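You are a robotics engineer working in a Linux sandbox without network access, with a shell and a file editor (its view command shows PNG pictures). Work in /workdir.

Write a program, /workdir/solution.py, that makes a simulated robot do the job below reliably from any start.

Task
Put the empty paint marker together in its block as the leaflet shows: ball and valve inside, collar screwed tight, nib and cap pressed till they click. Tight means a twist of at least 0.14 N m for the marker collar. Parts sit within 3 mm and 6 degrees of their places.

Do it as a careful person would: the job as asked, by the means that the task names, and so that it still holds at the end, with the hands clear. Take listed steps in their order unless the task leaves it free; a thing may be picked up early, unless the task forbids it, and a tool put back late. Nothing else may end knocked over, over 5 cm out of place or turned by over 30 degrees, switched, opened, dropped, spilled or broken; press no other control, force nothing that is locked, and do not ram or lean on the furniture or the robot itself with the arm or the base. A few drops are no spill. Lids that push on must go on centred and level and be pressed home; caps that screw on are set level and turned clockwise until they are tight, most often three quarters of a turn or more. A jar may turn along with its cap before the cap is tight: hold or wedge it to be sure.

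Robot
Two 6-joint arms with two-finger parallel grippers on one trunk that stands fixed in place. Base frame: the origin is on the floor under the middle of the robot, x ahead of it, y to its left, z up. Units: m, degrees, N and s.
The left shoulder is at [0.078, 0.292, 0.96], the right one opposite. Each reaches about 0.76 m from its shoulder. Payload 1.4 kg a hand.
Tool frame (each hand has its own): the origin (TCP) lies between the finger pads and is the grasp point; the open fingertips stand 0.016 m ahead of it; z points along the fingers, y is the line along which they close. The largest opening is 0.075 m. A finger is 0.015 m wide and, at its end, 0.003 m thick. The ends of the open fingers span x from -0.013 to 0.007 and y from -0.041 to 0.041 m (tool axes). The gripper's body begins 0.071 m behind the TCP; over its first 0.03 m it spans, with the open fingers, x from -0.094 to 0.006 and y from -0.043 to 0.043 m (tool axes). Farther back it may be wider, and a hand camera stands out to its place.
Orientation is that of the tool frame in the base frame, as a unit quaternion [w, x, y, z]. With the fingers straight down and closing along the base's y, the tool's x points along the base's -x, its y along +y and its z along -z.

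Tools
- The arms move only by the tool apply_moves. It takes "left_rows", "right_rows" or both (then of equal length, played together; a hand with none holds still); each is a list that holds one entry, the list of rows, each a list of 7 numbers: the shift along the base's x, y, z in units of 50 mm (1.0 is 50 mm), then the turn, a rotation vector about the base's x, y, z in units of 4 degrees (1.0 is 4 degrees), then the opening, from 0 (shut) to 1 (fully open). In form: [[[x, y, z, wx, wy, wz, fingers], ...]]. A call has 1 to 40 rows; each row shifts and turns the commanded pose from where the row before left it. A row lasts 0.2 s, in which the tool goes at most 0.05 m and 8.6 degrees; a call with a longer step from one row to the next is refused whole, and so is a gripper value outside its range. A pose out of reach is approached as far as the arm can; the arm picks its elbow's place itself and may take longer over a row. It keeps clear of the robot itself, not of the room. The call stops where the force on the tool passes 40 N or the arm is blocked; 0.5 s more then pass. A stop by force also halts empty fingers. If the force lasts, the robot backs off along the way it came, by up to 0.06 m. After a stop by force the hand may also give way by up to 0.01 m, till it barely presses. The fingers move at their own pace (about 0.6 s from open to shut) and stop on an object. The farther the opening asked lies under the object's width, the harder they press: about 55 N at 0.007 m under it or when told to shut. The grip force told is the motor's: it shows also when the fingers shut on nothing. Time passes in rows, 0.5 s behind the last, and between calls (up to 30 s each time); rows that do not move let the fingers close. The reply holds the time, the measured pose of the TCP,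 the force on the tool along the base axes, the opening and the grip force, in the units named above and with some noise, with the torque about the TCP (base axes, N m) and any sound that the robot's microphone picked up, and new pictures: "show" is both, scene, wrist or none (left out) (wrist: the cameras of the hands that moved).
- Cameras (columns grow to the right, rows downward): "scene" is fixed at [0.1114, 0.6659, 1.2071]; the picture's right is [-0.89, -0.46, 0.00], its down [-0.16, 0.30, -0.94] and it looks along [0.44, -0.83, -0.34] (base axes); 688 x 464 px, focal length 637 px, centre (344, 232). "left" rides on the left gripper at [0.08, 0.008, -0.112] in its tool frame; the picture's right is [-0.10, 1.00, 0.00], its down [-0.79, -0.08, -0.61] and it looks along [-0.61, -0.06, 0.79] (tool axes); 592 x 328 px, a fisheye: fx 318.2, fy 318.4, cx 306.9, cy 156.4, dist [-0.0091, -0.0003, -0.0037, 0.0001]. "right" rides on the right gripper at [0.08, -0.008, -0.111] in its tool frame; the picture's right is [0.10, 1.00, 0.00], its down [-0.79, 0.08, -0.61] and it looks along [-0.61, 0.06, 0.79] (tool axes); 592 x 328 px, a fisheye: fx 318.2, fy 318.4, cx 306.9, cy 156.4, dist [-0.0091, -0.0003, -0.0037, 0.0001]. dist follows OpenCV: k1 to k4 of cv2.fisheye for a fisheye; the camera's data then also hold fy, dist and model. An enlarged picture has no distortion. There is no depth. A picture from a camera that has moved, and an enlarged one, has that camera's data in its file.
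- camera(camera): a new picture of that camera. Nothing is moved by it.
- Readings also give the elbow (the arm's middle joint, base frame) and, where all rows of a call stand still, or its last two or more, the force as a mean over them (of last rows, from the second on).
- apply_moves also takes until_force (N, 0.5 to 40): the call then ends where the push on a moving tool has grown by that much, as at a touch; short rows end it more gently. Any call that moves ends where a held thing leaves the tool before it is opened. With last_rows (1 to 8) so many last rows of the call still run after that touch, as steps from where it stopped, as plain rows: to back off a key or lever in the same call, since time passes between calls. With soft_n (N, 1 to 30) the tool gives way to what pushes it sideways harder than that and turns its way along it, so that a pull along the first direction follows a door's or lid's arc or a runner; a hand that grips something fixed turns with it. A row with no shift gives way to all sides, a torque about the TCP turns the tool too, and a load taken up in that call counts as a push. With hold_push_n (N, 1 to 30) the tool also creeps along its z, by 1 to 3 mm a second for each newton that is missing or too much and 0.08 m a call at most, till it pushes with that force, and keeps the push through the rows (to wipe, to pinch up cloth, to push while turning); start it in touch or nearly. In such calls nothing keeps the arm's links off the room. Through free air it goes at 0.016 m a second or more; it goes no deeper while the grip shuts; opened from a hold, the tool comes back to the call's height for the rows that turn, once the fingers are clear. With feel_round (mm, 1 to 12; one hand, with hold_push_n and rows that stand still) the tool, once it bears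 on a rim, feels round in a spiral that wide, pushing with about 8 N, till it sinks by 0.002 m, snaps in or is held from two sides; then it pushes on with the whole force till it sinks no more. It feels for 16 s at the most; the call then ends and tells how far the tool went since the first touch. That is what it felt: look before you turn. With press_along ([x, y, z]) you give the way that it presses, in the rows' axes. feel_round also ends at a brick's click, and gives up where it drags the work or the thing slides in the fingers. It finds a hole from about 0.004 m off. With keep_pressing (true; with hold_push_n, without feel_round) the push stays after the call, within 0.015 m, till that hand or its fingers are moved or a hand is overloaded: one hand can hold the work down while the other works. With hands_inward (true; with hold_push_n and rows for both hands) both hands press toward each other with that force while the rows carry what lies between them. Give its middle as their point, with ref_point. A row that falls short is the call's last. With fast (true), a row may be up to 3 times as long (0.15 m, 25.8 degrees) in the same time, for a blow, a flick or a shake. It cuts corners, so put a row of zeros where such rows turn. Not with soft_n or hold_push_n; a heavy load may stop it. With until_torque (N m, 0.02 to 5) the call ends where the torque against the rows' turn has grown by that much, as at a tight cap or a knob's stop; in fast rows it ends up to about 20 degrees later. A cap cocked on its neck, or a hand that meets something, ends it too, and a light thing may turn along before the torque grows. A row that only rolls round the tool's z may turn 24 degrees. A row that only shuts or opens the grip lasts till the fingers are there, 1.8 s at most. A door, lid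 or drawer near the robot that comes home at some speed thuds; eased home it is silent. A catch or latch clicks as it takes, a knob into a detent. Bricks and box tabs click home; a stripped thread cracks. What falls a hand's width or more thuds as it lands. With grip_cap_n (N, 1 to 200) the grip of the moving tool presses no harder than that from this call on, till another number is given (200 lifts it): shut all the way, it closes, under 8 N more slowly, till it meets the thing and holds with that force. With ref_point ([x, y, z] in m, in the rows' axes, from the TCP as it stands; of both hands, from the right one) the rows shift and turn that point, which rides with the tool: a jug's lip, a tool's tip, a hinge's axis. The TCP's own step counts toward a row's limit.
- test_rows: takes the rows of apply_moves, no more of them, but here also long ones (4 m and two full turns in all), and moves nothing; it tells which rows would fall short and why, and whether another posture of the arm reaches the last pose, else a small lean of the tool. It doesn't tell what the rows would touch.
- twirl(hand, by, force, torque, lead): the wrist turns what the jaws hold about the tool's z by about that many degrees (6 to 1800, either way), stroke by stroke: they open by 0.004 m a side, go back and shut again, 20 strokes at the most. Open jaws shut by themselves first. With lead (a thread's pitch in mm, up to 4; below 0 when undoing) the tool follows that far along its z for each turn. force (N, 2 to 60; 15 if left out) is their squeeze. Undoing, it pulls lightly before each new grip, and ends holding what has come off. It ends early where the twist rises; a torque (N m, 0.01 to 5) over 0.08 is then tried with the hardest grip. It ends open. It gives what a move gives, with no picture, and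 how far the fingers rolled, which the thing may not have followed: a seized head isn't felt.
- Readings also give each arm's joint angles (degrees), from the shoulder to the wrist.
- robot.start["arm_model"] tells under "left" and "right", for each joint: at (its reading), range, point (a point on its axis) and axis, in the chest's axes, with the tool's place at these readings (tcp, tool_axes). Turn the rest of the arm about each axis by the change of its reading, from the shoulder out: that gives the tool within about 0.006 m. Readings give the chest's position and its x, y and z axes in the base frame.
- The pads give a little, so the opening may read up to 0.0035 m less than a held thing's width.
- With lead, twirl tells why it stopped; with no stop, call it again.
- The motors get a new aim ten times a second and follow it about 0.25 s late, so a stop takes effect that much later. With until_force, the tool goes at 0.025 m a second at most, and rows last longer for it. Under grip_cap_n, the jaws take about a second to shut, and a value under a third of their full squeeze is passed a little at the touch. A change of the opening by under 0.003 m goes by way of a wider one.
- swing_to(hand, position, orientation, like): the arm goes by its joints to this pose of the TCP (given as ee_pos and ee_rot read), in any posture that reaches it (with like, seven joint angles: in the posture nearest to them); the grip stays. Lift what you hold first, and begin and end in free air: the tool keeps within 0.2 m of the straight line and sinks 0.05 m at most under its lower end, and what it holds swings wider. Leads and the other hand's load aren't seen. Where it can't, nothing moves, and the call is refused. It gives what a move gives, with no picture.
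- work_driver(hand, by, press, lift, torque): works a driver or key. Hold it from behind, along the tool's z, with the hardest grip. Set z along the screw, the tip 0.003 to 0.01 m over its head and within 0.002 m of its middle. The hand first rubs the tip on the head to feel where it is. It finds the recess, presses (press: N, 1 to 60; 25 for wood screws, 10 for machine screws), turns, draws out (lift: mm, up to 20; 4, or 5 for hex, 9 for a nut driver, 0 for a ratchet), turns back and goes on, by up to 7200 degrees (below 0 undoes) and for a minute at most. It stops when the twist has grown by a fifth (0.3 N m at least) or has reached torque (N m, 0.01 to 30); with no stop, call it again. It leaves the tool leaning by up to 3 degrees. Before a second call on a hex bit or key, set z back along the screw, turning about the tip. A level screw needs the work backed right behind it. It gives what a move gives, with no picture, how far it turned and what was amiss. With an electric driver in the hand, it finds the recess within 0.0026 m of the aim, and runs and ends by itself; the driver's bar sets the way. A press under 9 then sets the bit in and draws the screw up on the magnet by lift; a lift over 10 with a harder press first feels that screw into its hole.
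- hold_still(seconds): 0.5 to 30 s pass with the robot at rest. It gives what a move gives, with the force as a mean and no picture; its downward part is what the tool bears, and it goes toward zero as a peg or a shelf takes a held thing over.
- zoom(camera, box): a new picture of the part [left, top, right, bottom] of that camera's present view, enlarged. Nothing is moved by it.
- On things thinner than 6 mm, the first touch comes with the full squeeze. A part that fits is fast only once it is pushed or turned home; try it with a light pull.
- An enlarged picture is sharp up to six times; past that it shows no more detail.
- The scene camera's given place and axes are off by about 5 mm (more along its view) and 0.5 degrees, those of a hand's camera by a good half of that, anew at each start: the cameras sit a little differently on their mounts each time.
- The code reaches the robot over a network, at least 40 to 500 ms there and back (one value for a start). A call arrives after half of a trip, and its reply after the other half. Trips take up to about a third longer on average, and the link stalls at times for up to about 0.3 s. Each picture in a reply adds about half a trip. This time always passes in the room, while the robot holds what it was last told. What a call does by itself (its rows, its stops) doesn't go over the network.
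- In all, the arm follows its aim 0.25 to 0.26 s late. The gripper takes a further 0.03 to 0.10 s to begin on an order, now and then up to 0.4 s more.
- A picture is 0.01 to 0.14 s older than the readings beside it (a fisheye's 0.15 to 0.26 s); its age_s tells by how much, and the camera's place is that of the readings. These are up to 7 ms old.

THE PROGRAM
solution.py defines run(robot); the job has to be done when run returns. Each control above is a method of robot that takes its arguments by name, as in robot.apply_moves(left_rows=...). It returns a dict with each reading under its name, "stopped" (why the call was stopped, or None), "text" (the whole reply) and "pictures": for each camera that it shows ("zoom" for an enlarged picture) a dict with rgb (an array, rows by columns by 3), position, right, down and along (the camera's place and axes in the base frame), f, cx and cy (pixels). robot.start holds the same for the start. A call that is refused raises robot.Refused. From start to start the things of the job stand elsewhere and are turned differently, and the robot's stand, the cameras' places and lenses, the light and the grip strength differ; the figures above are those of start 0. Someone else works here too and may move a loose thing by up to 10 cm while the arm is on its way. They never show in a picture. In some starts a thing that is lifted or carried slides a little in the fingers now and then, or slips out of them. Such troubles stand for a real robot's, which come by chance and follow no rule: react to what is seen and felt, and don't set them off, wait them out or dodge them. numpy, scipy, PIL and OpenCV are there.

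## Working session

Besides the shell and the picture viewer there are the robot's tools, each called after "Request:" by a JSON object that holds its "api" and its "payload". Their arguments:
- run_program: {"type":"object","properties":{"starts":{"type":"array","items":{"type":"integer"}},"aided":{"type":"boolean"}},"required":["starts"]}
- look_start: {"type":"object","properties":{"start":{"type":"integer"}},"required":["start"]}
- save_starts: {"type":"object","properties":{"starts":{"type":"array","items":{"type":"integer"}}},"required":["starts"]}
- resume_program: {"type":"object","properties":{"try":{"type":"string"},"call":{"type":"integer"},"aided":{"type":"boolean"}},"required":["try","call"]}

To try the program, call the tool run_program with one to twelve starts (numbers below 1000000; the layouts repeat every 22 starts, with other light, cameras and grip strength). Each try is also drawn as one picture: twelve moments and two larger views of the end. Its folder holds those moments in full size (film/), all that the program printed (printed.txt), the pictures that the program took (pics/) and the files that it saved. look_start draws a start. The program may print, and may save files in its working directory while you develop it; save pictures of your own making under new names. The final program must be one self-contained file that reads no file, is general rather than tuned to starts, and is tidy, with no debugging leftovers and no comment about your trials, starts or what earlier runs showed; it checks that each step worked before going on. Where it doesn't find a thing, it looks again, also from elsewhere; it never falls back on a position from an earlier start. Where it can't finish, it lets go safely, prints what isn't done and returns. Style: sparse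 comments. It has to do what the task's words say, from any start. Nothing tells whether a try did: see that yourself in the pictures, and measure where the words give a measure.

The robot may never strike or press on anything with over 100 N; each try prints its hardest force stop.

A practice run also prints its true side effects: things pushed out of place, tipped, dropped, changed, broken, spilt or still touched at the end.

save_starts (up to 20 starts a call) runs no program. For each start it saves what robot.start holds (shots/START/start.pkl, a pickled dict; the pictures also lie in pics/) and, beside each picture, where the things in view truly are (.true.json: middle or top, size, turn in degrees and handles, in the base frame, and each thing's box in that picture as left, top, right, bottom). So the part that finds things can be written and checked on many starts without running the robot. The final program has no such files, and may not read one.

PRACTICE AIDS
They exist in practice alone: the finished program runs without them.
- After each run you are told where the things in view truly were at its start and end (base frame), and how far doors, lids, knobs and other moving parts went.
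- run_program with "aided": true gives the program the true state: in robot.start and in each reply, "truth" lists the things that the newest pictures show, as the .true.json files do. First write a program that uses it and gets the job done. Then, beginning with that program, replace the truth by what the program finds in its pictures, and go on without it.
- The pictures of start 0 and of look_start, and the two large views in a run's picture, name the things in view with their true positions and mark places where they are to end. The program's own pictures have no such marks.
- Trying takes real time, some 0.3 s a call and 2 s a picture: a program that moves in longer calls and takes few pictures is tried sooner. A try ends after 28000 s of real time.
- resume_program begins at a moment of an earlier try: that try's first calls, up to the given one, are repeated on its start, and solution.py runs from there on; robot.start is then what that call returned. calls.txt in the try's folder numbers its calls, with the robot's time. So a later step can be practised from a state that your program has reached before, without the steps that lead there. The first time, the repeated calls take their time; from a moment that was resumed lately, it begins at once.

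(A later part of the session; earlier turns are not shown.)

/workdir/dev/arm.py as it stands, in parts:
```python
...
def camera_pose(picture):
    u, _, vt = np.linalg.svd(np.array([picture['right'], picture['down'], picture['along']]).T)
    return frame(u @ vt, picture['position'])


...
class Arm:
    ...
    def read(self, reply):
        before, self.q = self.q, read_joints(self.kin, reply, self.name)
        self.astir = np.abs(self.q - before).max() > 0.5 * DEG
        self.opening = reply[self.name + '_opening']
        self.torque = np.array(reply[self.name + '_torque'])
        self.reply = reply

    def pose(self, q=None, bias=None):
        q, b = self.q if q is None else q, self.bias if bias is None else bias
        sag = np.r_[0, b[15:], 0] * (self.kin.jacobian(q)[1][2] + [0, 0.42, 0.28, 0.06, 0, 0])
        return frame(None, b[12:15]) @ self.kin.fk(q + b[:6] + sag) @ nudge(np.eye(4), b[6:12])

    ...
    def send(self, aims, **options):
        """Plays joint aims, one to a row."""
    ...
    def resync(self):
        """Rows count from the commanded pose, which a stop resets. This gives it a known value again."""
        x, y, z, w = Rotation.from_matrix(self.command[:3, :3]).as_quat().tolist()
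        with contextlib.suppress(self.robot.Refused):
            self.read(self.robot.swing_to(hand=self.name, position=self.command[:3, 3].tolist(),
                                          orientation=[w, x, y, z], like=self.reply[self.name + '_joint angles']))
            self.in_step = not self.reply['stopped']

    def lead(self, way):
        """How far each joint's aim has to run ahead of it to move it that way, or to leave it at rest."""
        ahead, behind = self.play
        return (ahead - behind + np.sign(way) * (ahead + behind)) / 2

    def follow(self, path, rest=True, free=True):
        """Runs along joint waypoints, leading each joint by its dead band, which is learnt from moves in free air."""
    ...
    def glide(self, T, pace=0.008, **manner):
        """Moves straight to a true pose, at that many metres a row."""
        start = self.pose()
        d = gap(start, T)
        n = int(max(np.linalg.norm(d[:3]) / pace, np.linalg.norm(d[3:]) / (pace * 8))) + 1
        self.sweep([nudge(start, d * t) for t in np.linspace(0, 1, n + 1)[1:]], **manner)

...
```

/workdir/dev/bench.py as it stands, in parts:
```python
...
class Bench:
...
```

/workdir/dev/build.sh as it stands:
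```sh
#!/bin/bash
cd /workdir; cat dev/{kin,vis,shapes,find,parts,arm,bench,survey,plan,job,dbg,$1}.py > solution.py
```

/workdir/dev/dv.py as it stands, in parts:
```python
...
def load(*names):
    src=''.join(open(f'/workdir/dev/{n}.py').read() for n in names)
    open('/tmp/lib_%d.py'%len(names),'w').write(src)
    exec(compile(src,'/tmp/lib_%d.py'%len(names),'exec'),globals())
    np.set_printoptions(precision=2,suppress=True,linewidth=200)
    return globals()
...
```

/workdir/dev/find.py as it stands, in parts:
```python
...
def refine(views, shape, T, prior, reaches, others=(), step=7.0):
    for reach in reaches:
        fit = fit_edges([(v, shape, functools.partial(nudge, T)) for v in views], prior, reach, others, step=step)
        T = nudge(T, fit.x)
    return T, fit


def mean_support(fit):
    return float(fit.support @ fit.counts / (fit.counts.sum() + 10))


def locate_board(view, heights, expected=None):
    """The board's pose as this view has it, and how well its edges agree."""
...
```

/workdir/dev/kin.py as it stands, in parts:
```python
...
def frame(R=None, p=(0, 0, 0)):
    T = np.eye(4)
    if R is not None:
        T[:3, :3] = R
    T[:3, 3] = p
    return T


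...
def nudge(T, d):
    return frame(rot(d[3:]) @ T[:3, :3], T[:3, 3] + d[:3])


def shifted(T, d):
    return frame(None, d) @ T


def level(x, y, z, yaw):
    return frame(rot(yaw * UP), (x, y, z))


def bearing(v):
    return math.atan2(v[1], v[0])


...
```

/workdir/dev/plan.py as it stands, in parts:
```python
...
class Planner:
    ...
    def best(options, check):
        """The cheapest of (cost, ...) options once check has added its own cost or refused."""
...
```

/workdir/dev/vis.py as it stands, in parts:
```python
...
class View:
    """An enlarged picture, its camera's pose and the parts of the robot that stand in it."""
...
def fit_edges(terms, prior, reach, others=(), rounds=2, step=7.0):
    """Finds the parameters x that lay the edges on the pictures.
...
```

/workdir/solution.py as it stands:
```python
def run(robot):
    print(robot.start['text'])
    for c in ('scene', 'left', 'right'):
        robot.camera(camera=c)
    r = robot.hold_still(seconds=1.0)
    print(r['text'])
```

View /workdir/runs/058_start257/film.png

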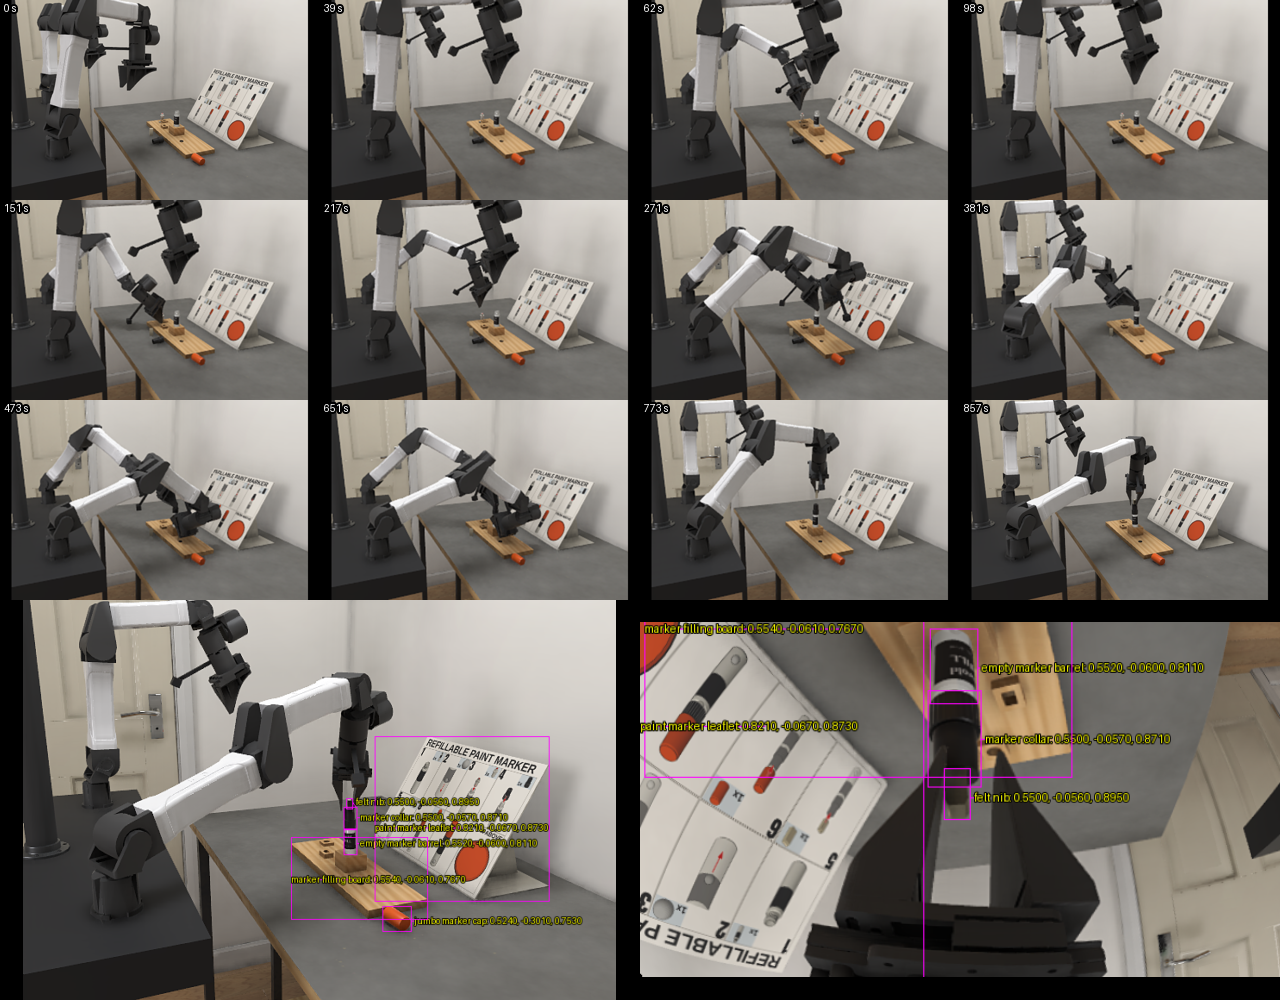

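Request:
{"api": "save_starts", "payload": {"starts": [257]}}

```text
shots/257: start.pkl, pics/000_scene.true.json, pics/000_right.true.json, pics/000_left.true.json
```

```bash
cd /workdir && cat > dev/e20.py <<'EOF'
def run(robot):
    now=robot.start
    class R:
        start=pickle.load(open('/workdir/shots/257/start.pkl','rb')); Refused=robot.Refused
        apply_moves=staticmethod(robot.apply_moves); swing_to=staticmethod(robot.swing_to)
    b=Bench(R); a=b.arms[1]
    for x in b.arms: x.read(now); x.aim=x.q+x.lead(0); x.command=x.kin.fk(x.aim); x.jaw=x.opening
    def show(tag):
        r=a.reply
        print(tag,r['clock'],a.q/DEG,'aim',a.aim/DEG,r['right_ee_pos'],r['right_force'],[l for l in r['text'].split('\n') if not l.startswith(('left','right_','chest','clock'))])
    print('bend',a.kin.bend/DEG,a.kin.low/DEG,a.kin.high/DEG); show('start')
    try:
        a.glide(shifted(a.pose(),0.03*UP),0.006); show('lift')
        for i in range(3): a.send([a.aim]); show('wait')
    except Trouble as t: print(t); show('trouble')
EOF
dev/build.sh e20
```

```text
(no output)
```

Request:
{"api": "resume_program", "payload": {"try": "057_start257", "call": 562, "aided": true}}

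```text
start 257: the program ran to its end; ended at 857 s after 4 calls; force stops 0; side effects: jm collar is still touched; picture: runs/060_start257/film.png
truly, at the start (base frame, m): marker valve middle [0.579, 0.135, 0.775], turned -46.0 degrees; marker collar middle [0.459, -0.088, 0.753], turned 89.0 degrees; felt nib middle [0.465, 0.001, 0.757], turned -19.0 degrees; jumbo marker cap middle [0.524, -0.301, 0.753], turned -173.0 degrees; empty marker barrel middle [0.56, -0.06, 0.81], turned -90.0 degrees; marker filling board middle [0.56, -0.06, 0.767], turned -90.0 degrees
truly, at the end (base frame, m): marker valve middle [0.551, -0.061, 0.858], turned -45.0 degrees; marker collar middle [0.55, -0.06, 0.871], turned -104.0 degrees; felt nib middle [0.549, -0.06, 0.895], turned 76.0 degrees; jumbo marker cap middle [0.524, -0.301, 0.753], turned -173.0 degrees; empty marker barrel middle [0.552, -0.061, 0.81], turned -75.0 degrees; marker filling board middle [0.554, -0.061, 0.767], turned -90.0 degrees; paint marker leaflet middle [0.821, -0.067, 0.873], turned -91.0 degrees
bend -13.750983702951162 [-148.  -88.    2.  -88.    2. -118.] [173. 118. 175.  88. 178. 118.]
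start 851.7 [ 23.11  53.52  40.01  61.02  69.81 -38.19] aim [ 23.11  53.34  39.76  60.99  69.81 -38.22] [0.5555, -0.054, 0.9307] [-3.5, -0.7, -1.6] ["right joints allow a turn about the tool's z of: [160.0, -80.0]"]
lift 854.1 [ 23.09  57.88  25.3   70.12  70.59 -38.22] aim [ 23.11  60.15  19.56  74.39  69.81 -38.22] [0.5604, -0.0546, 0.9592] [-19.3, -8.1, -5.3] ["right joints allow a turn about the tool's z of: [0.0, -80.0]"]
the right arm fell short: stopped in row 1 (right hand): the arm was blocked (hand on something outside); the commanded pose is now the measured one
trouble 856.2 [ 23.02  60.28  27.78  71.38  70.6  -38.21] aim [ 23.03  59.74  29.12  71.61  70.61 -38.18] [0.5493, -0.06, 0.9224] [3.0, 1.6, 2.1] ['stops so far: 1']
```

```bash
cd /workdir && cat > dev/e21.py <<'EOF'
def run(robot):
    b=Bench(robot); a=b.arms[1]
    b.table=0.74
    def go(q):
        n=int(np.abs(q-a.q).max()/(3*DEG))+2
        a.follow(list(np.linspace(a.q,q,n)[1:]))
    b.arms[0].follow(list(np.linspace(b.arms[0].q,HOME,12)[1:]))
    for base in ([23,42,50,56,70,-38],[0,42,50,20,90,0],[10,42,50,50,110,60]):
        base=np.array(base,float)*DEG; go(base)
        for e in (42,38,35,32,30,28,26,24,22):
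            d=50-e; q=base+np.array([0,d*0.48,-d,d*0.52,0,0])*DEG
            try:
                go(q); q1=a.q.copy(); z=a.reply['right_ee_pos'][2]
                for _ in range(3): a.send([a.aim])
                print(e,'err',(q1-q)[1:4]/DEG,'later',(a.q-q1)[1:4]/DEG,'dz %.1f'%((a.reply['right_ee_pos'][2]-z)*1000),'pos err',gap(a.kin.fk(q),a.kin.fk(a.q))[:3]*1000)
            except Trouble as t: print(e,t); break
EOF
dev/build.sh e21
```

```text
(no output)
```

Request:
{"api": "run_program", "payload": {"starts": [257], "aided": true}}

```text
start 257: the program ran to its end; ended at 166 s after 112 calls; force stops 0; side effects: none; picture: runs/061_start257/film.png
truly, at the start (base frame, m): marker valve middle [0.579, 0.135, 0.775], turned -46.0 degrees; marker collar middle [0.459, -0.088, 0.753], turned 89.0 degrees; felt nib middle [0.465, 0.001, 0.757], turned -19.0 degrees; jumbo marker cap middle [0.524, -0.301, 0.753], turned -173.0 degrees; empty marker barrel middle [0.56, -0.06, 0.81], turned -90.0 degrees; marker filling board middle [0.56, -0.06, 0.767], turned -90.0 degrees
truly, at the end (base frame, m): marker valve middle [0.579, 0.135, 0.775], turned -46.0 degrees; marker collar middle [0.459, -0.088, 0.753], turned 89.0 degrees; felt nib middle [0.465, 0.001, 0.757], turned -19.0 degrees; jumbo marker cap middle [0.524, -0.301, 0.753], turned -173.0 degrees; empty marker barrel middle [0.56, -0.06, 0.81], turned -90.0 degrees; marker filling board middle [0.56, -0.06, 0.767], turned -90.0 degrees; paint marker leaflet middle [0.821, -0.067, 0.873], turned -91.0 degrees
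42 err [ 0.18 -1.4   0.72] later [ 0.04 -0.03  0.  ] dz -0.1 pos err [0.6  1.12 5.17]
38 err [-0.47 -0.39 -0.12] later [-0.04  0.03 -0.  ] dz 0.1 pos err [0.65 1.06 7.08]
35 err [-0.11 -1.2   0.42] later [ 0.01 -0.1   0.  ] dz 0.5 pos err [0.89 1.16 7.86]
32 err [-0.51  0.21 -0.57] later [ 0.02 -0.05  0.09] dz 0.0 pos err [0.65 1.24 4.41]
30 err [ 0.27 -0.22  0.1 ] later [-0.02  0.04 -0.  ] dz -0.1 pos err [-0.13  0.68 -1.42]
28 err [ 1.71 -0.41  1.17] later [-0.86  1.43 -1.37] dz 2.1 pos err [ -1.22   0.17 -13.46]
26 err [ 0.86 -0.81  1.12] later [ 0.59  0.39 -0.7 ] dz -6.6 pos err [  0.01   0.11 -11.96]
24 err [-1.18  4.01  0.1 ] later [ 0.76  0.68 -0.01] dz -10.8 pos err [-10.01  -4.13 -22.49]
22 err [1.56 8.79 0.11] later [ 1.67 -0.8   0.82] dz -11.6 pos err [-21.84  -8.25 -74.1 ]
42 err [-2.41 11.92 -2.36] later [-0.03  0.08  0.01] dz -0.3 pos err [-19.42  -9.15 -57.11]
38 err [-2.61 14.37 -3.14] later [-0.02 -0.08  0.07] dz 0.5 pos err [-20.73  -8.76 -69.58]
35 err [-2.4 14.5 -3.2] later [-0.08  0.1  -0.01] dz 0.1 pos err [-19.28  -8.2  -72.58]
32 err [-2.34 15.97 -3.39] later [-0.41  0.53 -0.46] dz 1.9 pos err [-20.27  -8.84 -81.39]
30 err [-2.48 16.7  -3.51] later [-0.38  0.09 -0.22] dz 4.2 pos err [-20.19  -8.63 -82.18]
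28 err [-2.96 17.37 -3.78] later [-0.67  0.23 -0.57] dz 7.4 pos err [-19.52  -8.75 -77.52]
26 err [-3.62 18.69 -4.3 ] later [-0.23  0.01 -0.07] dz 2.7 pos err [-20.65  -9.03 -82.72]
24 err [-4.61 20.3  -5.2 ] later [-0.48  0.22 -0.58] dz 5.4 pos err [-20.21  -9.47 -77.76]
22 err [-4.58 21.17 -5.47] later [-0.29  0.01 -0.2 ] dz 3.7 pos err [-20.2   -9.31 -84.8 ]
42 err [-10.64  34.5  -25.96] later [-0.01 -0.02 -0.01] dz 0.3 pos err [-21.42  -8.1  -67.43]
38 err [-11.63  36.28 -26.68] later [-0.01  0.03 -0.06] dz 0.1 pos err [-20.83  -8.38 -66.88]
35 err [-12.34  38.87 -28.01] later [ 0.01 -0.07  0.02] dz 0.4 pos err [-22.3   -8.31 -72.91]
32 err [-13.24  40.66 -28.88] later [-0.01 -0.07  0.03] dz 0.5 pos err [-21.95  -8.39 -72.74]
30 err [-13.88  41.82 -29.4 ] later [-0.03 -0.13  0.09] dz 1.1 pos err [-21.61  -8.09 -71.64]
28 err [-14.41  43.41 -30.25] later [-0.02 -0.01 -0.02] dz 0.3 pos err [-21.84  -8.22 -74.89]
26 err [-15.03  44.98 -30.88] later [-0.01 -0.08  0.02] dz 0.6 pos err [-22.4   -8.42 -76.58]
24 err [-15.45  46.33 -31.59] later [-0.03 -0.01 -0.02] dz 0.4 pos err [-22.03  -8.17 -78.98]
22 err [-16.31  48.03 -32.45] later [-0.02 -0.02 -0.  ] dz 0.3 pos err [-22.04  -9.07 -79.08]
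```

```bash
cd /workdir && python - <<'EOF'
import pickle,glob,numpy as np
for f in sorted(glob.glob('runs/0[45]*_start*/sent.pkl')):
    S=pickle.load(open(f,'rb'))
    if len(S)<200: continue
    e=np.degrees([s[2][2] for s in S])
    if e.min()<37: print(f.split('/')[1],'min aim %.1f'%e.min(),'at',e.argmin(),'/',len(e),'n<33:',(e<33).sum(),'n<37:',(e<37).sum())
print(len(glob.glob('runs/0[45]*_start*/sent.pkl')))
EOF
cat dev/plan.py
```

```text
042_start111 min aim 33.6 at 278 / 365 n<33: 0 n<37: 4
042_start29 min aim 18.7 at 356 / 517 n<33: 85 n<37: 89
042_start43 min aim 36.2 at 376 / 430 n<33: 0 n<37: 3
042_start45 min aim 35.0 at 220 / 307 n<33: 0 n<37: 4
042_start48 min aim 35.0 at 120 / 323 n<33: 0 n<37: 5
042_start51 min aim 18.7 at 265 / 422 n<33: 4 n<37: 5
042_start60 min aim 32.0 at 302 / 304 n<33: 1 n<37: 2
042_start61 min aim 23.0 at 156 / 391 n<33: 15 n<37: 30
042_start63 min aim 37.0 at 97 / 389 n<33: 0 n<37: 2
042_start64 min aim 27.1 at 415 / 417 n<33: 1 n<37: 2
042_start76 min aim 36.9 at 83 / 327 n<33: 0 n<37: 1
043_start29 min aim 21.0 at 278 / 473 n<33: 77 n<37: 101
043_start48 min aim 35.8 at 383 / 385 n<33: 0 n<37: 3
043_start60 min aim 33.5 at 293 / 358 n<33: 0 n<37: 2
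043_start61 min aim 19.5 at 175 / 435 n<33: 12 n<37: 41
043_start65 min aim 34.8 at 384 / 441 n<33: 0 n<37: 3
043_start66 min aim 30.9 at 417 / 419 n<33: 1 n<37: 5
043_start67 min aim 34.3 at 338 / 340 n<33: 0 n<37: 2
043_start68 min aim 34.5 at 418 / 447 n<33: 0 n<37: 3
043_start70 min aim 30.7 at 402 / 404 n<33: 1 n<37: 5
043_start71 min aim 34.8 at 232 / 360 n<33: 0 n<37: 3
044_start1002 min aim 35.0 at 232 / 332 n<33: 0 n<37: 1
044_start1004 min aim 31.8 at 243 / 330 n<33: 2 n<37: 4
044_start1005 min aim 26.0 at 463 / 465 n<33: 1 n<37: 2
044_start1006 min aim 36.8 at 348 / 367 n<33: 0 n<37: 1
044_start1007 min aim 33.1 at 114 / 399 n<33: 0 n<37: 11
044_start1008 min aim 36.8 at 18 / 319 n<33: 0 n<37: 1
044_start1009 min aim 33.4 at 258 / 322 n<33: 0 n<37: 3
044_start1011 min aim 35.9 at 323 / 370 n<33: 0 n<37: 3
047_start1004 min aim 31.0 at 26 / 248 n<33: 2 n<37: 7
048_start2002 min aim 33.5 at 321 / 361 n<33: 0 n<37: 2
048_start2003 min aim 31.6 at 263 / 392 n<33: 1 n<37: 4
048_start2004 min aim 35.0 at 423 / 425 n<33: 0 n<37: 2
048_start2006 min aim 28.9 at 433 / 435 n<33: 29 n<37: 87
048_start2007 min aim 35.1 at 244 / 370 n<33: 0 n<37: 1
048_start2009 min aim 26.9 at 277 / 433 n<33: 33 n<37: 69
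048_start2010 min aim 29.9 at 60 / 482 n<33: 2 n<37: 3
049_start30008 min aim 32.8 at 362 / 364 n<33: 1 n<37: 2
049_start30009 min aim 34.3 at 274 / 336 n<33: 0 n<37: 4
049_start30010 min aim 33.3 at 401 / 403 n<33: 0 n<37: 4
049_start30012 min aim 33.3 at 97 / 392 n<33: 0 n<37: 5
049_start30013 min aim 35.1 at 215 / 338 n<33: 0 n<37: 3
049_start30015 min aim 29.9 at 312 / 469 n<33: 25 n<37: 81
049_start30016 min aim 28.5 at 62 / 341 n<33: 2 n<37: 2
049_start30022 min aim 32.5 at 108 / 328 n<33: 1 n<37: 3
049_start30029 min aim 30.8 at 305 / 375 n<33: 3 n<37: 3
053_start144 min aim 36.0 at 104 / 323 n<33: 0 n<37: 2
053_start145 min aim 36.9 at 316 / 425 n<33: 0 n<37: 1
053_start146 min aim 30.7 at 114 / 345 n<33: 3 n<37: 5
053_start147 min aim 31.8 at 368 / 370 n<33: 1 n<37: 2
053_start148 min aim 31.5 at 305 / 307 n<33: 1 n<37: 2
053_start151 min aim 32.9 at 352 / 432 n<33: 1 n<37: 2
053_start153 min aim 30.4 at 364 / 425 n<33: 3 n<37: 3
053_start163 min aim 31.1 at 119 / 339 n<33: 3 n<37: 3
054_start220 min aim 32.6 at 328 / 330 n<33: 1 n<37: 2
054_start221 min aim 34.4 at 268 / 322 n<33: 0 n<37: 2
054_start222 min aim 31.1 at 359 / 361 n<33: 1 n<37: 2
054_start223 min aim 36.7 at 24 / 325 n<33: 0 n<37: 1
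054_start225 min aim 35.2 at 240 / 394 n<33: 0 n<37: 3
054_start227 min aim 32.8 at 479 / 481 n<33: 1 n<37: 31
054_start228 min aim 29.1 at 67 / 388 n<33: 2 n<37: 2
054_start229 min aim 32.0 at 186 / 417 n<33: 2 n<37: 4
054_start236 min aim 33.5 at 306 / 308 n<33: 0 n<37: 2
86


# ---------------------------------------------------------------- choosing grasps

Grasp = collections.namedtuple('Grasp', 'arm hold width gape away')
# Where between the pads a part may be pinched, and what that costs.
PINCHES = (((0, 0, 0.009), 0.0), ((0, 0, 0.0122), 1.0), ((0.0025, 0, 0.0125), 1.5), ((-0.003, 0, 0.0125), 1.5))
TIPS = (0, 0, 0.0105)
TURN_AT, TURN_GAPE = 0.13, 0.033
LEAD = 0.0025 / (2 * math.pi)


def holding(height, yaw, tilt, pinch=PINCHES[0][0]):
    """The tool's pose in the frame of a part that it pinches at that height."""
    return frame(tool_axes(yaw, tilt), height * UP) @ frame(None, -np.array(pinch))


def strain(arm, T):
    """A cost for the posture at a pose: small in the middle of the arm's reach, infinite outside."""
    q = arm.reach(T, 3 * DEG)
    if q is None:
        return math.inf
    failures = sum(np.abs(q - other).max() < 25 * DEG for other in arm.shunned)
    return (6 * DEG / arm.slack(q)) ** 2 + 0.3 * (q[4] - math.pi / 2) ** 2 + 0.15 * q[5] ** 2 + 2.5 * failures


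def facings(part):
    return np.arange(0, 360, 90 if part is NIB else 15) * DEG


def level_frame(part, T):
    """The same place, with a round part's x axis turned as far up as it goes."""
    if part is BALL:
        return frame(None, apply(T, part.waist * UP) - part.waist * UP)
    if part is NIB or abs(T[2, 2]) > 0.9:
        return T
    y = unit(np.cross(T[:3, 2], UP))
    return frame(np.c_[np.cross(y, T[:3, 2]), y, T[:3, 2]], T[:3, 3])


def holds(part, T):
    """(cost, tool pose in the part's frame) of the grasps that leave the part's foot free."""
    base = inv(T) @ level_frame(part, T)
    for yaw, tilt, (pinch, cost) in itertools.product(facings(part), range(-75, 96, 5), PINCHES):
        yield cost + ((tilt - 22) / 45) ** 2, base @ holding(part.waist, yaw, tilt * DEG, pinch)


def handles(part, T):
    """The same for the grasps that only serve to carry it elsewhere."""
    lying = abs(T[2, 2]) < 0.9
    ahead = bearing(T[:3, 2 * lying])
    heights = part.length / 2, part.waist, part.length / 5
    choices = itertools.product(range(0, 360, 90), (0, -10, 10), range(-40, 60, 6), PINCHES)
    for yaw, skew, tilt, (pinch, cost) in choices:
        endwise = lying and yaw % 180 > 0
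        for height in heights[:1] if endwise else heights[part is COLLAR:]:
            tool = shifted(holding(0, ahead + (yaw + skew) * DEG, tilt * DEG, pinch), apply(T, height * UP))
            yield cost + 3 * endwise + abs(skew) / 5, inv(T) @ tool


def girth(part, hold):
    """How wide the part is between the pads."""
    height, endwise = apply(hold, TIPS)[2], abs(hold[2, 1]) > 0.7
    near = [p for p in part.shape.pieces if endwise or p[:, 2].min() - 0.006 < height < p[:, 2].max() + 0.006]
    return float(np.ptp(np.vstack(near) @ hold[:3, 1]))


class Planner:
    def __init__(self, bench):
        self.bench = bench

    @staticmethod
    def way_in(arm, T, width, room):
        """The opening and the shift with which the hand can come to a grasp, and a cost for tightness."""
        def leeway(shift, gape):
            pose = shifted(T, shift)
            q = arm.reach(pose, 2 * DEG)
            if q is None:
                return 0.0
            spheres = arm.spheres(q, gape, pose=pose)
            spheres[:, 3] += np.clip(0.1 * (np.linalg.norm(spheres[:, :3] - T[:3, 3], axis=1) - 0.03), 0, 0.006)
            things, floor, _ = room(spheres)
            return things * (things > 0.0015 and floor > 0.0003)

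        for spare in (0.016, 0.01, 0.006):
            gape = min(width + spare, FULL)
            there = leeway(np.zeros(3), gape)
            for way in (unit(UP - T[:3, 2]), UP, -T[:3, 2]) if there else ():
                away = 0.06 / max(way[2], 0.6) * way
                least = min(there, *(leeway(k * away, gape) for k in (0.18, 0.45, 1)))
                if least:
                    return gape, away, 0.004 / min(least, 0.01) + (0.016 / spare - 1) * 1.5
        return None

    @staticmethod
    def best(options, check):
        """The cheapest of (cost, ...) options once check has added its own cost or refused."""
        best = math.inf, None
        for cost, *option in sorted(options, key=lambda o: o[0])[:1500]:
            if cost + 0.4 >= best[0]:
                break
            extra, result = check(*option) or (math.inf, None)
            best = min(best, (cost + extra, result), key=lambda b: b[0])
        return best

    def goals(self, part):
        """Poses in which the part enters the marker."""
        base = self.bench.base(part)
        return [base @ level(0, 0, part.entry, yaw * DEG) for yaw in range(0, 360, 180 if part is NIB else 15)]

    def delivery(self, arm, part, hold, room):
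        def check(goal):
            least = 1.0
            for rise in (0, part.hover + 0.018, -min(part.entry - part.seat, part.waist)):
                q = arm.reach(shifted(goal @ hold, rise * UP), 2 * DEG)
                if q is None:
                    return None
                least = min(least, *room(arm.spheres(q, 0.04)))
            return (0.008 / min(least, 0.02), goal) if least > 0.008 else None
        return self.best([(strain(arm, shifted(goal @ hold, 0.01 * UP)), goal) for goal in self.goals(part)], check)

    def usable(self, T, candidates):
        """Those grasps, for either arm, in which the hand points down and stays above the table."""
        hand = hand_spheres(30, 0)
        for cost, hold in candidates:
            tool = T @ hold
            downward = tool[2, 2] < -0.3 and abs(tool[2, 1]) < 0.6
            if downward and (apply(tool, hand[:, :3])[:, 2] - hand[:, 3]).min() > self.bench.table:
                yield from ((cost + 8 * tool[2, 1] ** 2, arm, hold) for arm in self.bench.arms)

    def deliverable(self, part, T):
        """The grasps on a part that rests like this with which it could be put in."""
        bench, known, options = self.bench, {}, []
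        beside = {arm: bench.obstacles(arm, [part, BARREL, *bench.fitted], False) for arm in bench.arms}
        for cost, arm, hold in self.usable(T, holds(part, T)):
            key = arm, *hold[2, :3].round(2), *hold[0, :3].round(2) * (part is NIB)
            if key not in known:
                known[key] = self.delivery(arm, part, hold, beside[arm])[0]
            if known[key] < math.inf:
                options.append((cost + known[key], arm, hold))
        return options

    def choose(self, part, T, options):
        """The cost of the best grasp among the options that the hand can get to, and that grasp."""
        rooms = {arm: self.bench.obstacles(arm, [part], False) for arm in self.bench.arms}

        def check(arm, hold):
            width = girth(part, hold)
            way = self.way_in(arm, T @ hold, width, rooms[arm])
            eye = apply(T @ hold, arm.mount[:3, 3])
            blind = self.bench.hidden(eye, apply(T, part.middle), self.bench.bodies([part]))
            return way and (way[2] + 4 * blind, Grasp(arm, hold, width, *way[:2]))
        return self.best([(cost + strain(arm, T @ hold), arm, hold) for cost, arm, hold in options], check)

    def free_spots(self, part):
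        bench = self.bench
        room = bench.obstacles(bench.arms[0], [part], False)
        for x, y in itertools.product(np.arange(-0.32, 0.33, 0.04), (-0.16, -0.135, -0.11, -0.025, 0.025)):
            floor = floor_at(lattice(0.035, 0.035) + (x, y, 0))
            spot = apply(bench.board, (x, y, floor[0]))
            if np.ptp(floor) == 0 and room(np.array([[*spot, 0.03]]))[0] > 0.025:
                yield spot

    def detour(self, part, T, onward):
        """A grasp on a part, a new place where one of the onward grasps is easy, and the way to set it down there."""
        carries = list(self.usable(T, handles(part, T)))
        anchor = np.r_[apply(T, part.middle)[:2], part.shape.lowest(T)]
        places = [level(*spot, yaw * DEG) @ shifted(T, -anchor)
                  for spot in self.free_spots(part) for yaw in range(0, 360, 20)]
        likely = sorted(onward, key=lambda o: o[0])[:20]
        firsts = [self.choose(part, T, [c for c in carries if c[1] is arm]) for arm in self.bench.arms]
        for _, grasp in sorted(firsts, key=lambda f: f[0]):
            def check(place):
                landing = self.choose(part, place, [(0, grasp.arm, grasp.hold)])[1]
                return landing and self.choose(part, place, likely)[1] and (0, (grasp, place, landing))
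            options = [(strain(grasp.arm, place @ grasp.hold), place) for place in places] if grasp and likely else []
            options = [(0.5 * cost + min(c + strain(arm, place @ hold) for c, arm, hold in likely), place)
                       for cost, place in options if cost < math.inf]
            plan = self.best(options, check)[1]
            if plan:
                return plan
        return None

    def postures(self, arm, poses, opening):
        """For each pose (cost, the arm's spheres), or None where it is out of reach or too near to something."""
        room = self.bench.obstacles(arm, [BARREL, *self.bench.fitted], False)
        for T in poses:
            cost = strain(arm, T)
            spheres = arm.spheres(arm.reach(T, 0), opening) if cost < 5 else None
            yield (cost, spheres) if cost < 5 and room(spheres).min() > 0.006 else None

    def twist(self):
        """Who holds the barrel and how, and who turns the collar: at which tilt, from which yaw to which."""
        barrel, yaws, options = self.bench.barrel, np.arange(-130, 131, 10) * DEG, []
        grips = [holding(height * MM, yaw * DEG, tilt * DEG, TIPS)
                 for height in (50, 62, 72) for yaw in range(0, 360, 6) for tilt in (-70, -62, -54, -47, 70, 77)]
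        for turner in self.bench.arms:
            holder = turner.mate
            ahead = bearing(barrel[:3, 3] - turner.kin.point[0]) - bearing(barrel[:3, 0])
            turns = {}
            for tilt in np.array([-30, -15, 0, 15, 30, 45, 57, 68, 78]) * DEG:
                poses = [barrel @ holding(TURN_AT, yaw, tilt, TIPS) for yaw in ahead + yaws]
                turns[tilt] = list(self.postures(turner, poses, TURN_GAPE))
            fronts = self.postures(holder, [barrel @ T for T in grips], 0.027)
            backs = self.postures(holder, [barrel @ shifted(T, -0.035 * T[:3, 2]) for T in grips], 0.042)
            for T, front, back in zip(grips, fronts, backs):
                for tilt, stances in turns.items() if front and back else ():
                    run = []
                    for yaw, stance in zip(ahead + yaws, stances):
                        room = spacing(stance[1], front[1]) if stance else 0
                        run = run[-11:] + [stance[0] + (0.02 / room) ** 2] if room > 0.007 else []
                        for n in range(3, len(run) + 1):
                            cost = 12 / (n - 1) + sum(run[-n:]) / n + 0.5 * front[0] + abs(tilt)
                            options.append((cost, holder, T, turner, tilt, yaw, yaw - (n - 1) * 10 * DEG))
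        if not options:
            raise Trouble('found no way to hold the barrel while the collar is turned')
        trace('note', 'twist cost', min(o[0] for o in options))
        return min(options, key=lambda o: o[0])[1:]

    def pressing(self, part):
        """The grasp on a part in the marker with which an arm gives way least as it presses down."""
        bench, options = self.bench, []
        T = bench.barrel @ bench.fitted[part]
        for arm, yaw, tilt in itertools.product(bench.arms, facings(part), range(-30, 55, 3)):
            hold = holding(part.waist, yaw, tilt * DEG)
            q = arm.reach(T @ hold, 3 * DEG)
            if q is not None and arm.reach(shifted(T @ hold, 0.03 * UP), 4 * DEG) is not None:
                give = 25 * arm.effort(q, T[:3, 3]) / (10 * DEG)
                options.append((2 * give[3:] @ give[3:] + strain(arm, T @ hold), arm, hold, girth(part, hold)))
        rooms = {arm: bench.obstacles(arm, [BARREL, *bench.fitted], False) for arm in bench.arms}

        def check(arm, hold, width):
            if rooms[arm](arm.spheres(arm.reach(T @ hold, 0), width + 0.012)).min() > 0.01:
                return 0, Grasp(arm, hold, width, width + 0.012, 0.03 * UP)
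        return self.best(options, check)[1]
```

```bash
cd /workdir && cat > dev/e21.py <<'EOF'
def run(robot):
    b=Bench(robot); a=b.arms[1]
    def go(q,step=3):
        n=int(np.abs(q-a.aim).max()/(step*DEG))+2
        a.send(list(np.linspace(a.aim,q,n)[1:])+[q]*2)
    b.arms[0].follow(list(np.linspace(b.arms[0].q,HOME,12)[1:]))
    for base in ([23,42,50,56,70,-38],[0,30,50,20,90,0],[10,50,50,40,110,60]):
        base=np.array(base,float)*DEG
        def ref():
            go(base+np.array([2,-8,10,-8,3,3])*DEG); go(base,1); return a.kin.fk(a.q)
        go(base); a.resync(); ref(); T0=ref(); print('base',base/DEG)
        for e in (34,32,30,29,28,27,26,24,22):
            d=50-e; q=base+np.array([0,d*0.48-2,-d,d*0.52,0,0])*DEG
            try:
                go(q); q1=a.q.copy(); z=a.reply['right_ee_pos'][2]; x=[l for l in a.reply['text'].split('\n') if 'allow' in l]
                for _ in range(2): a.send([a.aim])
                msg=(e,'err',(q1-q)[1:4]/DEG,'later',(a.q-q1)[1:4]/DEG,'dz %.1f'%((a.reply['right_ee_pos'][2]-z)*1000))
                print(*msg,'offset',gap(T0,ref())[:3]*1000,x[0][-15:] if x else '')
            except Trouble as t: print(e,t); break
EOF
dev/build.sh e21
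```

```text
(no output)
```

Request:
{"api": "run_program", "payload": {"starts": [257], "aided": true}}

```text
start 257: the program ran to its end; ended at 330 s after 154 calls; force stops 0; side effects: none; picture: runs/062_start257/film.png
truly, at the start (base frame, m): marker valve middle [0.579, 0.135, 0.775], turned -46.0 degrees; marker collar middle [0.459, -0.088, 0.753], turned 89.0 degrees; felt nib middle [0.465, 0.001, 0.757], turned -19.0 degrees; jumbo marker cap middle [0.524, -0.301, 0.753], turned -173.0 degrees; empty marker barrel middle [0.56, -0.06, 0.81], turned -90.0 degrees; marker filling board middle [0.56, -0.06, 0.767], turned -90.0 degrees
truly, at the end (base frame, m): marker valve middle [0.579, 0.135, 0.775], turned -46.0 degrees; marker collar middle [0.459, -0.088, 0.753], turned 89.0 degrees; felt nib middle [0.465, 0.001, 0.757], turned -19.0 degrees; jumbo marker cap middle [0.524, -0.301, 0.753], turned -173.0 degrees; empty marker barrel middle [0.56, -0.06, 0.81], turned -90.0 degrees; paint marker leaflet middle [0.821, -0.067, 0.873], turned -91.0 degrees; marker filling board middle [0.56, -0.06, 0.767], turned -90.0 degrees
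2   0.48] later [ 0.02 -0.07  0.03] dz 0.1 offset [-1.14  0.63  0.26] : [10.0, -80.0]
28 err [-0.87  1.6  -1.02] later [ 0.   -0.09  0.  ] dz 0.5 offset [-0.89  0.71  0.46] : [10.0, -80.0]
27 err [-0.58  0.19 -0.15] later [ 0.02 -0.48  0.03] dz 2.6 offset [-0.12  1.16  0.99] : [10.0, -80.0]
26 err [-0.02 -1.11  0.21] later [0.11 1.54 0.55] dz -10.9 offset [-0.13  0.84  0.6 ] f: [0.0, -80.0]
24 err [-1.76  2.   -1.23] later [-0.  -0.4 -0. ] dz 2.4 offset [-0.64  0.11  0.22] f: [0.0, -80.0]
22 err [1.1  2.83 1.35] later [-0.04  3.48 -0.4 ] dz -18.0 offset [0.08 0.59 0.57] f: [0.0, -80.0]
base [ 0. 30. 50. 20. 90.  0.]
34 err [-1.49  1.29 -1.02] later [0. 0. 0.] dz -0.1 offset [0.   0.43 0.79] [110.0, -110.0]
32 err [-1.08  0.48 -0.67] later [ 0.1  -0.04  0.13] dz -1.2 offset [0.29 0.29 0.89] [110.0, -110.0]
30 err [-1.08  0.61 -0.5 ] later [ 0.01 -0.19  0.11] dz 0.8 offset [0.34 0.75 0.1 ] [110.0, -110.0]
29 err [-1.43  1.48 -1.33] later [ 0.03 -0.07  0.03] dz 0.0 offset [0.61 0.82 0.08] [110.0, -110.0]
28 err [-0.88  0.2  -0.43] later [ 0.03 -0.08  0.02] dz 0.2 offset [-0.34  0.32  0.17] [110.0, -110.0]
27 err [-0.07  0.8  -0.44] later [-0.03  0.03  0.  ] dz 0.0 offset [0.21 0.06 0.43] [110.0, -110.0]
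26 err [-1.24  0.99 -0.98] later [ 0.02 -0.09 -0.  ] dz 0.4 offset [-0.23  1.05  0.11] [110.0, -110.0]
24 err [-0.42  0.29 -0.1 ] later [ 0.04 -0.69 -0.02] dz 4.8 offset [-0.08  0.25  0.31] [110.0, -110.0]
22 err [-0.44  2.19 -0.98] later [-0. -0. -0.] dz 0.1 offset [0.14 0.35 0.48] [110.0, -110.0]
base [ 10.  50.  50.  40. 110.  60.]
34 err [-0.78 -0.09 -0.3 ] later [ 0.09 -0.2   0.2 ] dz -0.1 offset [-1.03  0.56 -1.76] : [50.0, -10.0]
32 err [-1.76  2.01 -1.53] later [ 0.   -0.03  0.07] dz 0.0 offset [-1.22  0.55 -2.06] : [50.0, -10.0]
30 err [0.07 0.78 0.79] later [ 0.03 -0.39 -0.  ] dz 2.3 offset [-0.01  0.96 -1.24] : [50.0, -10.0]
29 err [-0.7  0.3 -0. ] later [ 0.   -0.49  0.01] dz 3.3 offset [-1.11  0.22 -1.53] of: [50.0, 0.0]
28 err [-0.87  0.69 -0.25] later [ 0.02 -0.48  0.02] dz 3.0 offset [-0.54  0.88 -1.24] of: [50.0, 0.0]
27 err [-2.02  2.79 -1.68] later [ 0.01 -0.48  0.02] dz 3.1 offset [-0.03  0.99 -1.02] of: [50.0, 0.0]
26 err [-0.16 -0.83  0.41] later [1.84 1.02 0.69] dz -28.3 offset [-1.14  0.75 -1.1 ] of: [50.0, 0.0]
24 err [-1.54  2.58 -1.32] later [ 0.05  1.12 -0.  ] dz -8.2 offset [-0.96  0.17 -1.66] of: [50.0, 0.0]
22 the right arm fell short: stopped in row 1 (right hand): the arm was blocked; the commanded pose is now the measured one
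```

```bash
cd /workdir && cat dev/ed.py; python - <<'EOF'
import pickle,glob,numpy as np
E=[]
for f in sorted(glob.glob('runs/0[45]*_start*/sent.pkl')):
    S=pickle.load(open(f,'rb'))
    if len(S)<200: continue
    last={}; e=[]
    for n,q,aim,t,J in S:
        if n in last and np.abs(q-last[n]).max()>np.radians(25) and np.abs(q-last[n])[:5].max()>np.radians(25): e.append(np.linalg.norm(J[:3]@(q-aim))*1000)
        last[n]=q
    E+=e
    if max(e)>19: print(f,np.sort(e)[-5:].round())
print(np.percentile(E,[50,90,99,99.9]))
EOF
cat > dev/t_nib.py <<'EOF'
import json,glob
src=''.join(open(f'/workdir/dev/{n}.py').read() for n in 'kin vis shapes find parts arm bench survey plan job'.split())
exec(src); trace=lambda *a:0
np.set_printoptions(precision=2,suppress=True,linewidth=200)
D='/workdir/runs/057_start257/pics/'
def V(n):
    j=json.load(open(D+f'{n}_zoom.json')); j['rgb']=cv2.imread(D+f'{n}_zoom.png')[...,::-1].copy()
    return View(j,camera_pose(j))
board=level(.554,-.0612,.758,-90*DEG)
ims=[]
def reg(w,z):
    w,z=V(w),V(z)
    seen,s=locate_board(w,.758+np.arange(-.03,.031,.015),-90*DEG)
    C=board@inv(seen)@w.pose; fix=C@inv(w.pose); w.pose=C
    f=fit_edges([(w,BOARD,lambda x:C@inv(nudge(C,x))@board)],[.01]*3+[.03]*3,.004,(),3)
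    z.pose=nudge(C,f.x)@inv(C)@fix@z.pose
    rigid=[(BARREL,np.eye(4)),(COLLAR.shape,frame(None,COLLAR.seat*UP))]
    for r in (.008,.002):
        g=fit_edges([(z,sh,lambda x,T=T:shifted(board,x)@T) for sh,T in rigid],[.004]*3,r); z.pose=shifted(z.pose,-g.x)
    print('reg',s,f.support,g.support); return z
views=[reg(625,626),reg(620,627),reg(630,631),reg(636,637)]
for yaw in range(46,110,5):
    T=board@level(0,0,COLLAR.seat+NIB.seat,(yaw+90)*DEG)
    out=[]
    for pr in (1e-4,.1):
        T1,f=refine(views[:2],NIB.shape,T,[.0003,.0003,.003,.02,.02,pr],(.0015,.001),[(COLLAR.shape,board@frame(None,COLLAR.seat*UP))])
        out+=['%.2f'%mean_support(f),f.support,f.counts,'%.1f'%(bearing(T1[:3,0])/DEG),'|']
    print(yaw,*out)
EOF
python dev/t_nib.py
```

```text
def sub(p,*pairs):
    s=open(p).read()
    for a,b in pairs:
        assert s.count(a)==1,(p,a,s.count(a))
        s=s.replace(a,b)
    open(p,'w').write(s)
def between(p,a,b,new):
    s=open(p).read(); assert s.count(a)==1,(a,s.count(a)); i=s.index(a); j=s.index(b,i+1) if b else len(s)
    open(p,'w').write(s[:i]+new+s[j:])
reg 0.5406002804897556 [0.57] [0.13 0.11]
reg 0.8806800760577999 [0.9] [0.62 0.77]
reg 0.5224246133908489 [0.54] [0.1  0.11]
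reg 0.8493604858193596 [0.88] [0.78 0.79]
46 0.25 [0.16 0.44] [65. 43.] 46.0 | 0.24 [0.19 0.39] [62. 40.] 47.7 |
51 0.25 [0.18 0.43] [62. 41.] 51.0 | 0.25 [0.19 0.4 ] [62. 40.] 47.4 |
56 0.30 [0.18 0.52] [62. 46.] 56.0 | 0.24 [0.17 0.4 ] [62. 40.] 47.9 |
61 0.29 [0.21 0.44] [53. 46.] 61.0 | 0.32 [0.21 0.52] [57. 46.] 58.0 |
66 0.33 [0.18 0.58] [51. 45.] 66.0 | 0.43 [0.19 0.86] [54. 40.] 75.4 |
71 0.36 [0.19 0.67] [53. 42.] 71.0 | 0.43 [0.2  0.87] [54. 40.] 75.3 |
76 0.44 [0.2  0.86] [54. 40.] 76.0 | 0.44 [0.2  0.87] [54. 40.] 75.4 |
81 0.34 [0.17 0.65] [52. 40.] 81.0 | 0.42 [0.18 0.87] [54. 40.] 75.4 |
86 0.28 [0.12 0.56] [54. 41.] 86.0 | 0.42 [0.16 0.87] [53. 40.] 75.4 |
91 0.28 [0.16 0.5 ] [54. 41.] 91.0 | 0.43 [0.18 0.86] [53. 40.] 75.3 |
96 0.22 [0.13 0.4 ] [51. 40.] 96.0 | 0.30 [0.16 0.55] [51. 40.] 81.1 |
101 0.18 [0.11 0.32] [53. 40.] 101.0 | 0.26 [0.15 0.48] [51. 40.] 84.3 |
106 0.19 [0.18 0.25] [53. 40.] 106.0 | 0.18 [0.15 0.26] [52. 40.] 106.9 |Traceback (most recent call last):
  File "<stdin>", line 7, in <module>
ValueError: too many values to unpack (expected 5)
```

```bash
cd /workdir && python - <<'EOF'
import pickle,glob,numpy as np
E=[]
for f in sorted(glob.glob('runs/0[45]*_start*/sent.pkl')):
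    S=pickle.load(open(f,'rb'))
    if len(S)<200 or len(S[0])!=5: continue
    last={}; e=[]
    for n,q,aim,t,J in S:
        if n in last and np.abs(q-last[n])[:5].max()>np.radians(25): e.append(np.linalg.norm(J[:3]@(q-aim))*1000)
        last[n]=q
    E+=e
    if max(e)>19: print(f,np.sort(e)[-5:].round())
print(np.percentile(E,[50,90,99,99.9]))
EOF
python - <<'EOF'
s=open('/workdir/dev/t_nib.py').read()
s=s[:s.index('views=[')]+'''
rigid=[(BARREL,np.eye(4)),(COLLAR.shape,frame(None,COLLAR.seat*UP))]
def direct(n):
    z=V(n); P=z.pose; best=(0,None)
    for a in np.arange(-.03,.031,.01):
      for b in np.arange(-.03,.031,.01):
        z.pose=shifted(P,a*P[:3,0]+b*P[:3,1])
        for r in (.008,.002):
            g=fit_edges([(z,sh,lambda x,T=T:shifted(board,x)@T) for sh,T in rigid],[.006]*3,r); z.pose=shifted(z.pose,-g.x)
        if mean_support(g)>best[0]: best=mean_support(g),z.pose
    z.pose=best[1]; print('direct',best[0]); return z
sc=reg(620,627); before=V(594); s0=V(627); before.pose=sc.pose@inv(s0.pose)@before.pose
for name,views in (('after',[direct(626),sc]),('before',[direct(593),before])):
  print(name)
  for yaw in range(60,100,5):
    T=board@level(0,0,COLLAR.seat+NIB.seat,(yaw+90)*DEG)
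    out=[]
    for pr in (1e-4,.2):
        T1,f=refine(views,NIB.shape,T,[.0003,.0003,.003,.02,.02,pr],(.005,.002,.001),[(COLLAR.shape,board@frame(None,COLLAR.seat*UP))])
        out+=['%.2f'%mean_support(f),f.support,f.counts,'%.1f'%(bearing(T1[:3,0])/DEG),'|']
    print(yaw,*out)
'''
open('/workdir/dev/t_nib.py','w').write(s)
EOF
python dev/t_nib.py
```

```text
runs/049_start30011/sent.pkl [  7.   8.  40.  62. 673.]
runs/049_start30013/sent.pkl [ 10.  40.  79. 263. 421.]
runs/049_start30016/sent.pkl [ 10.  10.  10.  89. 110.]
runs/049_start30017/sent.pkl [ 5.  6. 10. 10. 41.]
runs/049_start30029/sent.pkl [ 8.  9. 36. 46. 49.]
runs/053_start144/sent.pkl [  6.   6.   8.  10. 107.]
runs/053_start145/sent.pkl [  6.   7.  12.  63. 159.]
runs/053_start147/sent.pkl [ 9.  9.  9. 10. 23.]
runs/053_start153/sent.pkl [ 7.  8. 48. 50. 53.]
runs/053_start159/sent.pkl [ 7.  8. 11. 19. 38.]
runs/053_start163/sent.pkl [ 6.  9.  9. 11. 81.]
runs/054_start223/sent.pkl [  6.   7.  64. 116. 350.]
runs/054_start224/sent.pkl [17. 17. 17. 18. 19.]
runs/054_start225/sent.pkl [  8.   9.  10. 102. 423.]
runs/054_start228/sent.pkl [  9.   9.   9.  10. 108.]
runs/054_start229/sent.pkl [ 8.  9.  9. 41. 59.]
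[  2.32839058   5.8633687   22.74568382 356.45921548]
reg 0.8806800760577999 [0.9] [0.62 0.77]
direct 0.4842879439876565
direct 0.5111630796106766
after
60 0.38 [0.36 0.5 ] [75. 45.] 60.0 | 0.49 [0.38 0.82] [77. 41.] 75.5 |
65 0.39 [0.38 0.49] [76. 46.] 65.0 | 0.49 [0.38 0.82] [77. 41.] 75.5 |
70 0.45 [0.4  0.63] [76. 46.] 70.0 | 0.49 [0.38 0.82] [77. 41.] 75.4 |
75 0.49 [0.38 0.82] [77. 41.] 75.0 | 0.49 [0.38 0.82] [77. 41.] 75.5 |
80 0.41 [0.33 0.68] [77. 40.] 80.0 | 0.49 [0.38 0.82] [77. 41.] 75.4 |
85 0.31 [0.25 0.49] [76. 40.] 85.0 | 0.49 [0.38 0.82] [77. 41.] 75.5 |
90 0.28 [0.24 0.42] [76. 40.] 90.0 | 0.49 [0.38 0.82] [77. 41.] 75.5 |
95 0.28 [0.27 0.36] [79. 41.] 95.0 | 0.49 [0.38 0.82] [77. 41.] 75.5 |
before
60 0.38 [0.3  0.61] [99. 47.] 60.0 | 0.40 [0.31 0.66] [100.  48.] 61.8 |
65 0.42 [0.31 0.73] [100.  49.] 65.0 | 0.42 [0.31 0.74] [101.  49.] 64.6 |
70 0.37 [0.33 0.51] [100.  54.] 70.0 | 0.42 [0.31 0.75] [101.  50.] 64.3 |
75 0.29 [0.28 0.36] [98. 41.] 75.0 | 0.41 [0.31 0.72] [100.  48.] 64.7 |
80 0.26 [0.28 0.27] [97. 40.] 80.0 | 0.33 [0.37 0.32] [98. 40.] 85.6 |
85 0.31 [0.36 0.28] [95. 40.] 85.0 | 0.32 [0.37 0.29] [95. 40.] 86.9 |
90 0.30 [0.31 0.33] [98. 40.] 90.0 | 0.30 [0.37 0.2 ] [90. 43.] 99.1 |
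95 0.30 [0.34 0.3 ] [91. 42.] 95.1 | 0.34 [0.39 0.32] [88. 43.] 123.5 |
```

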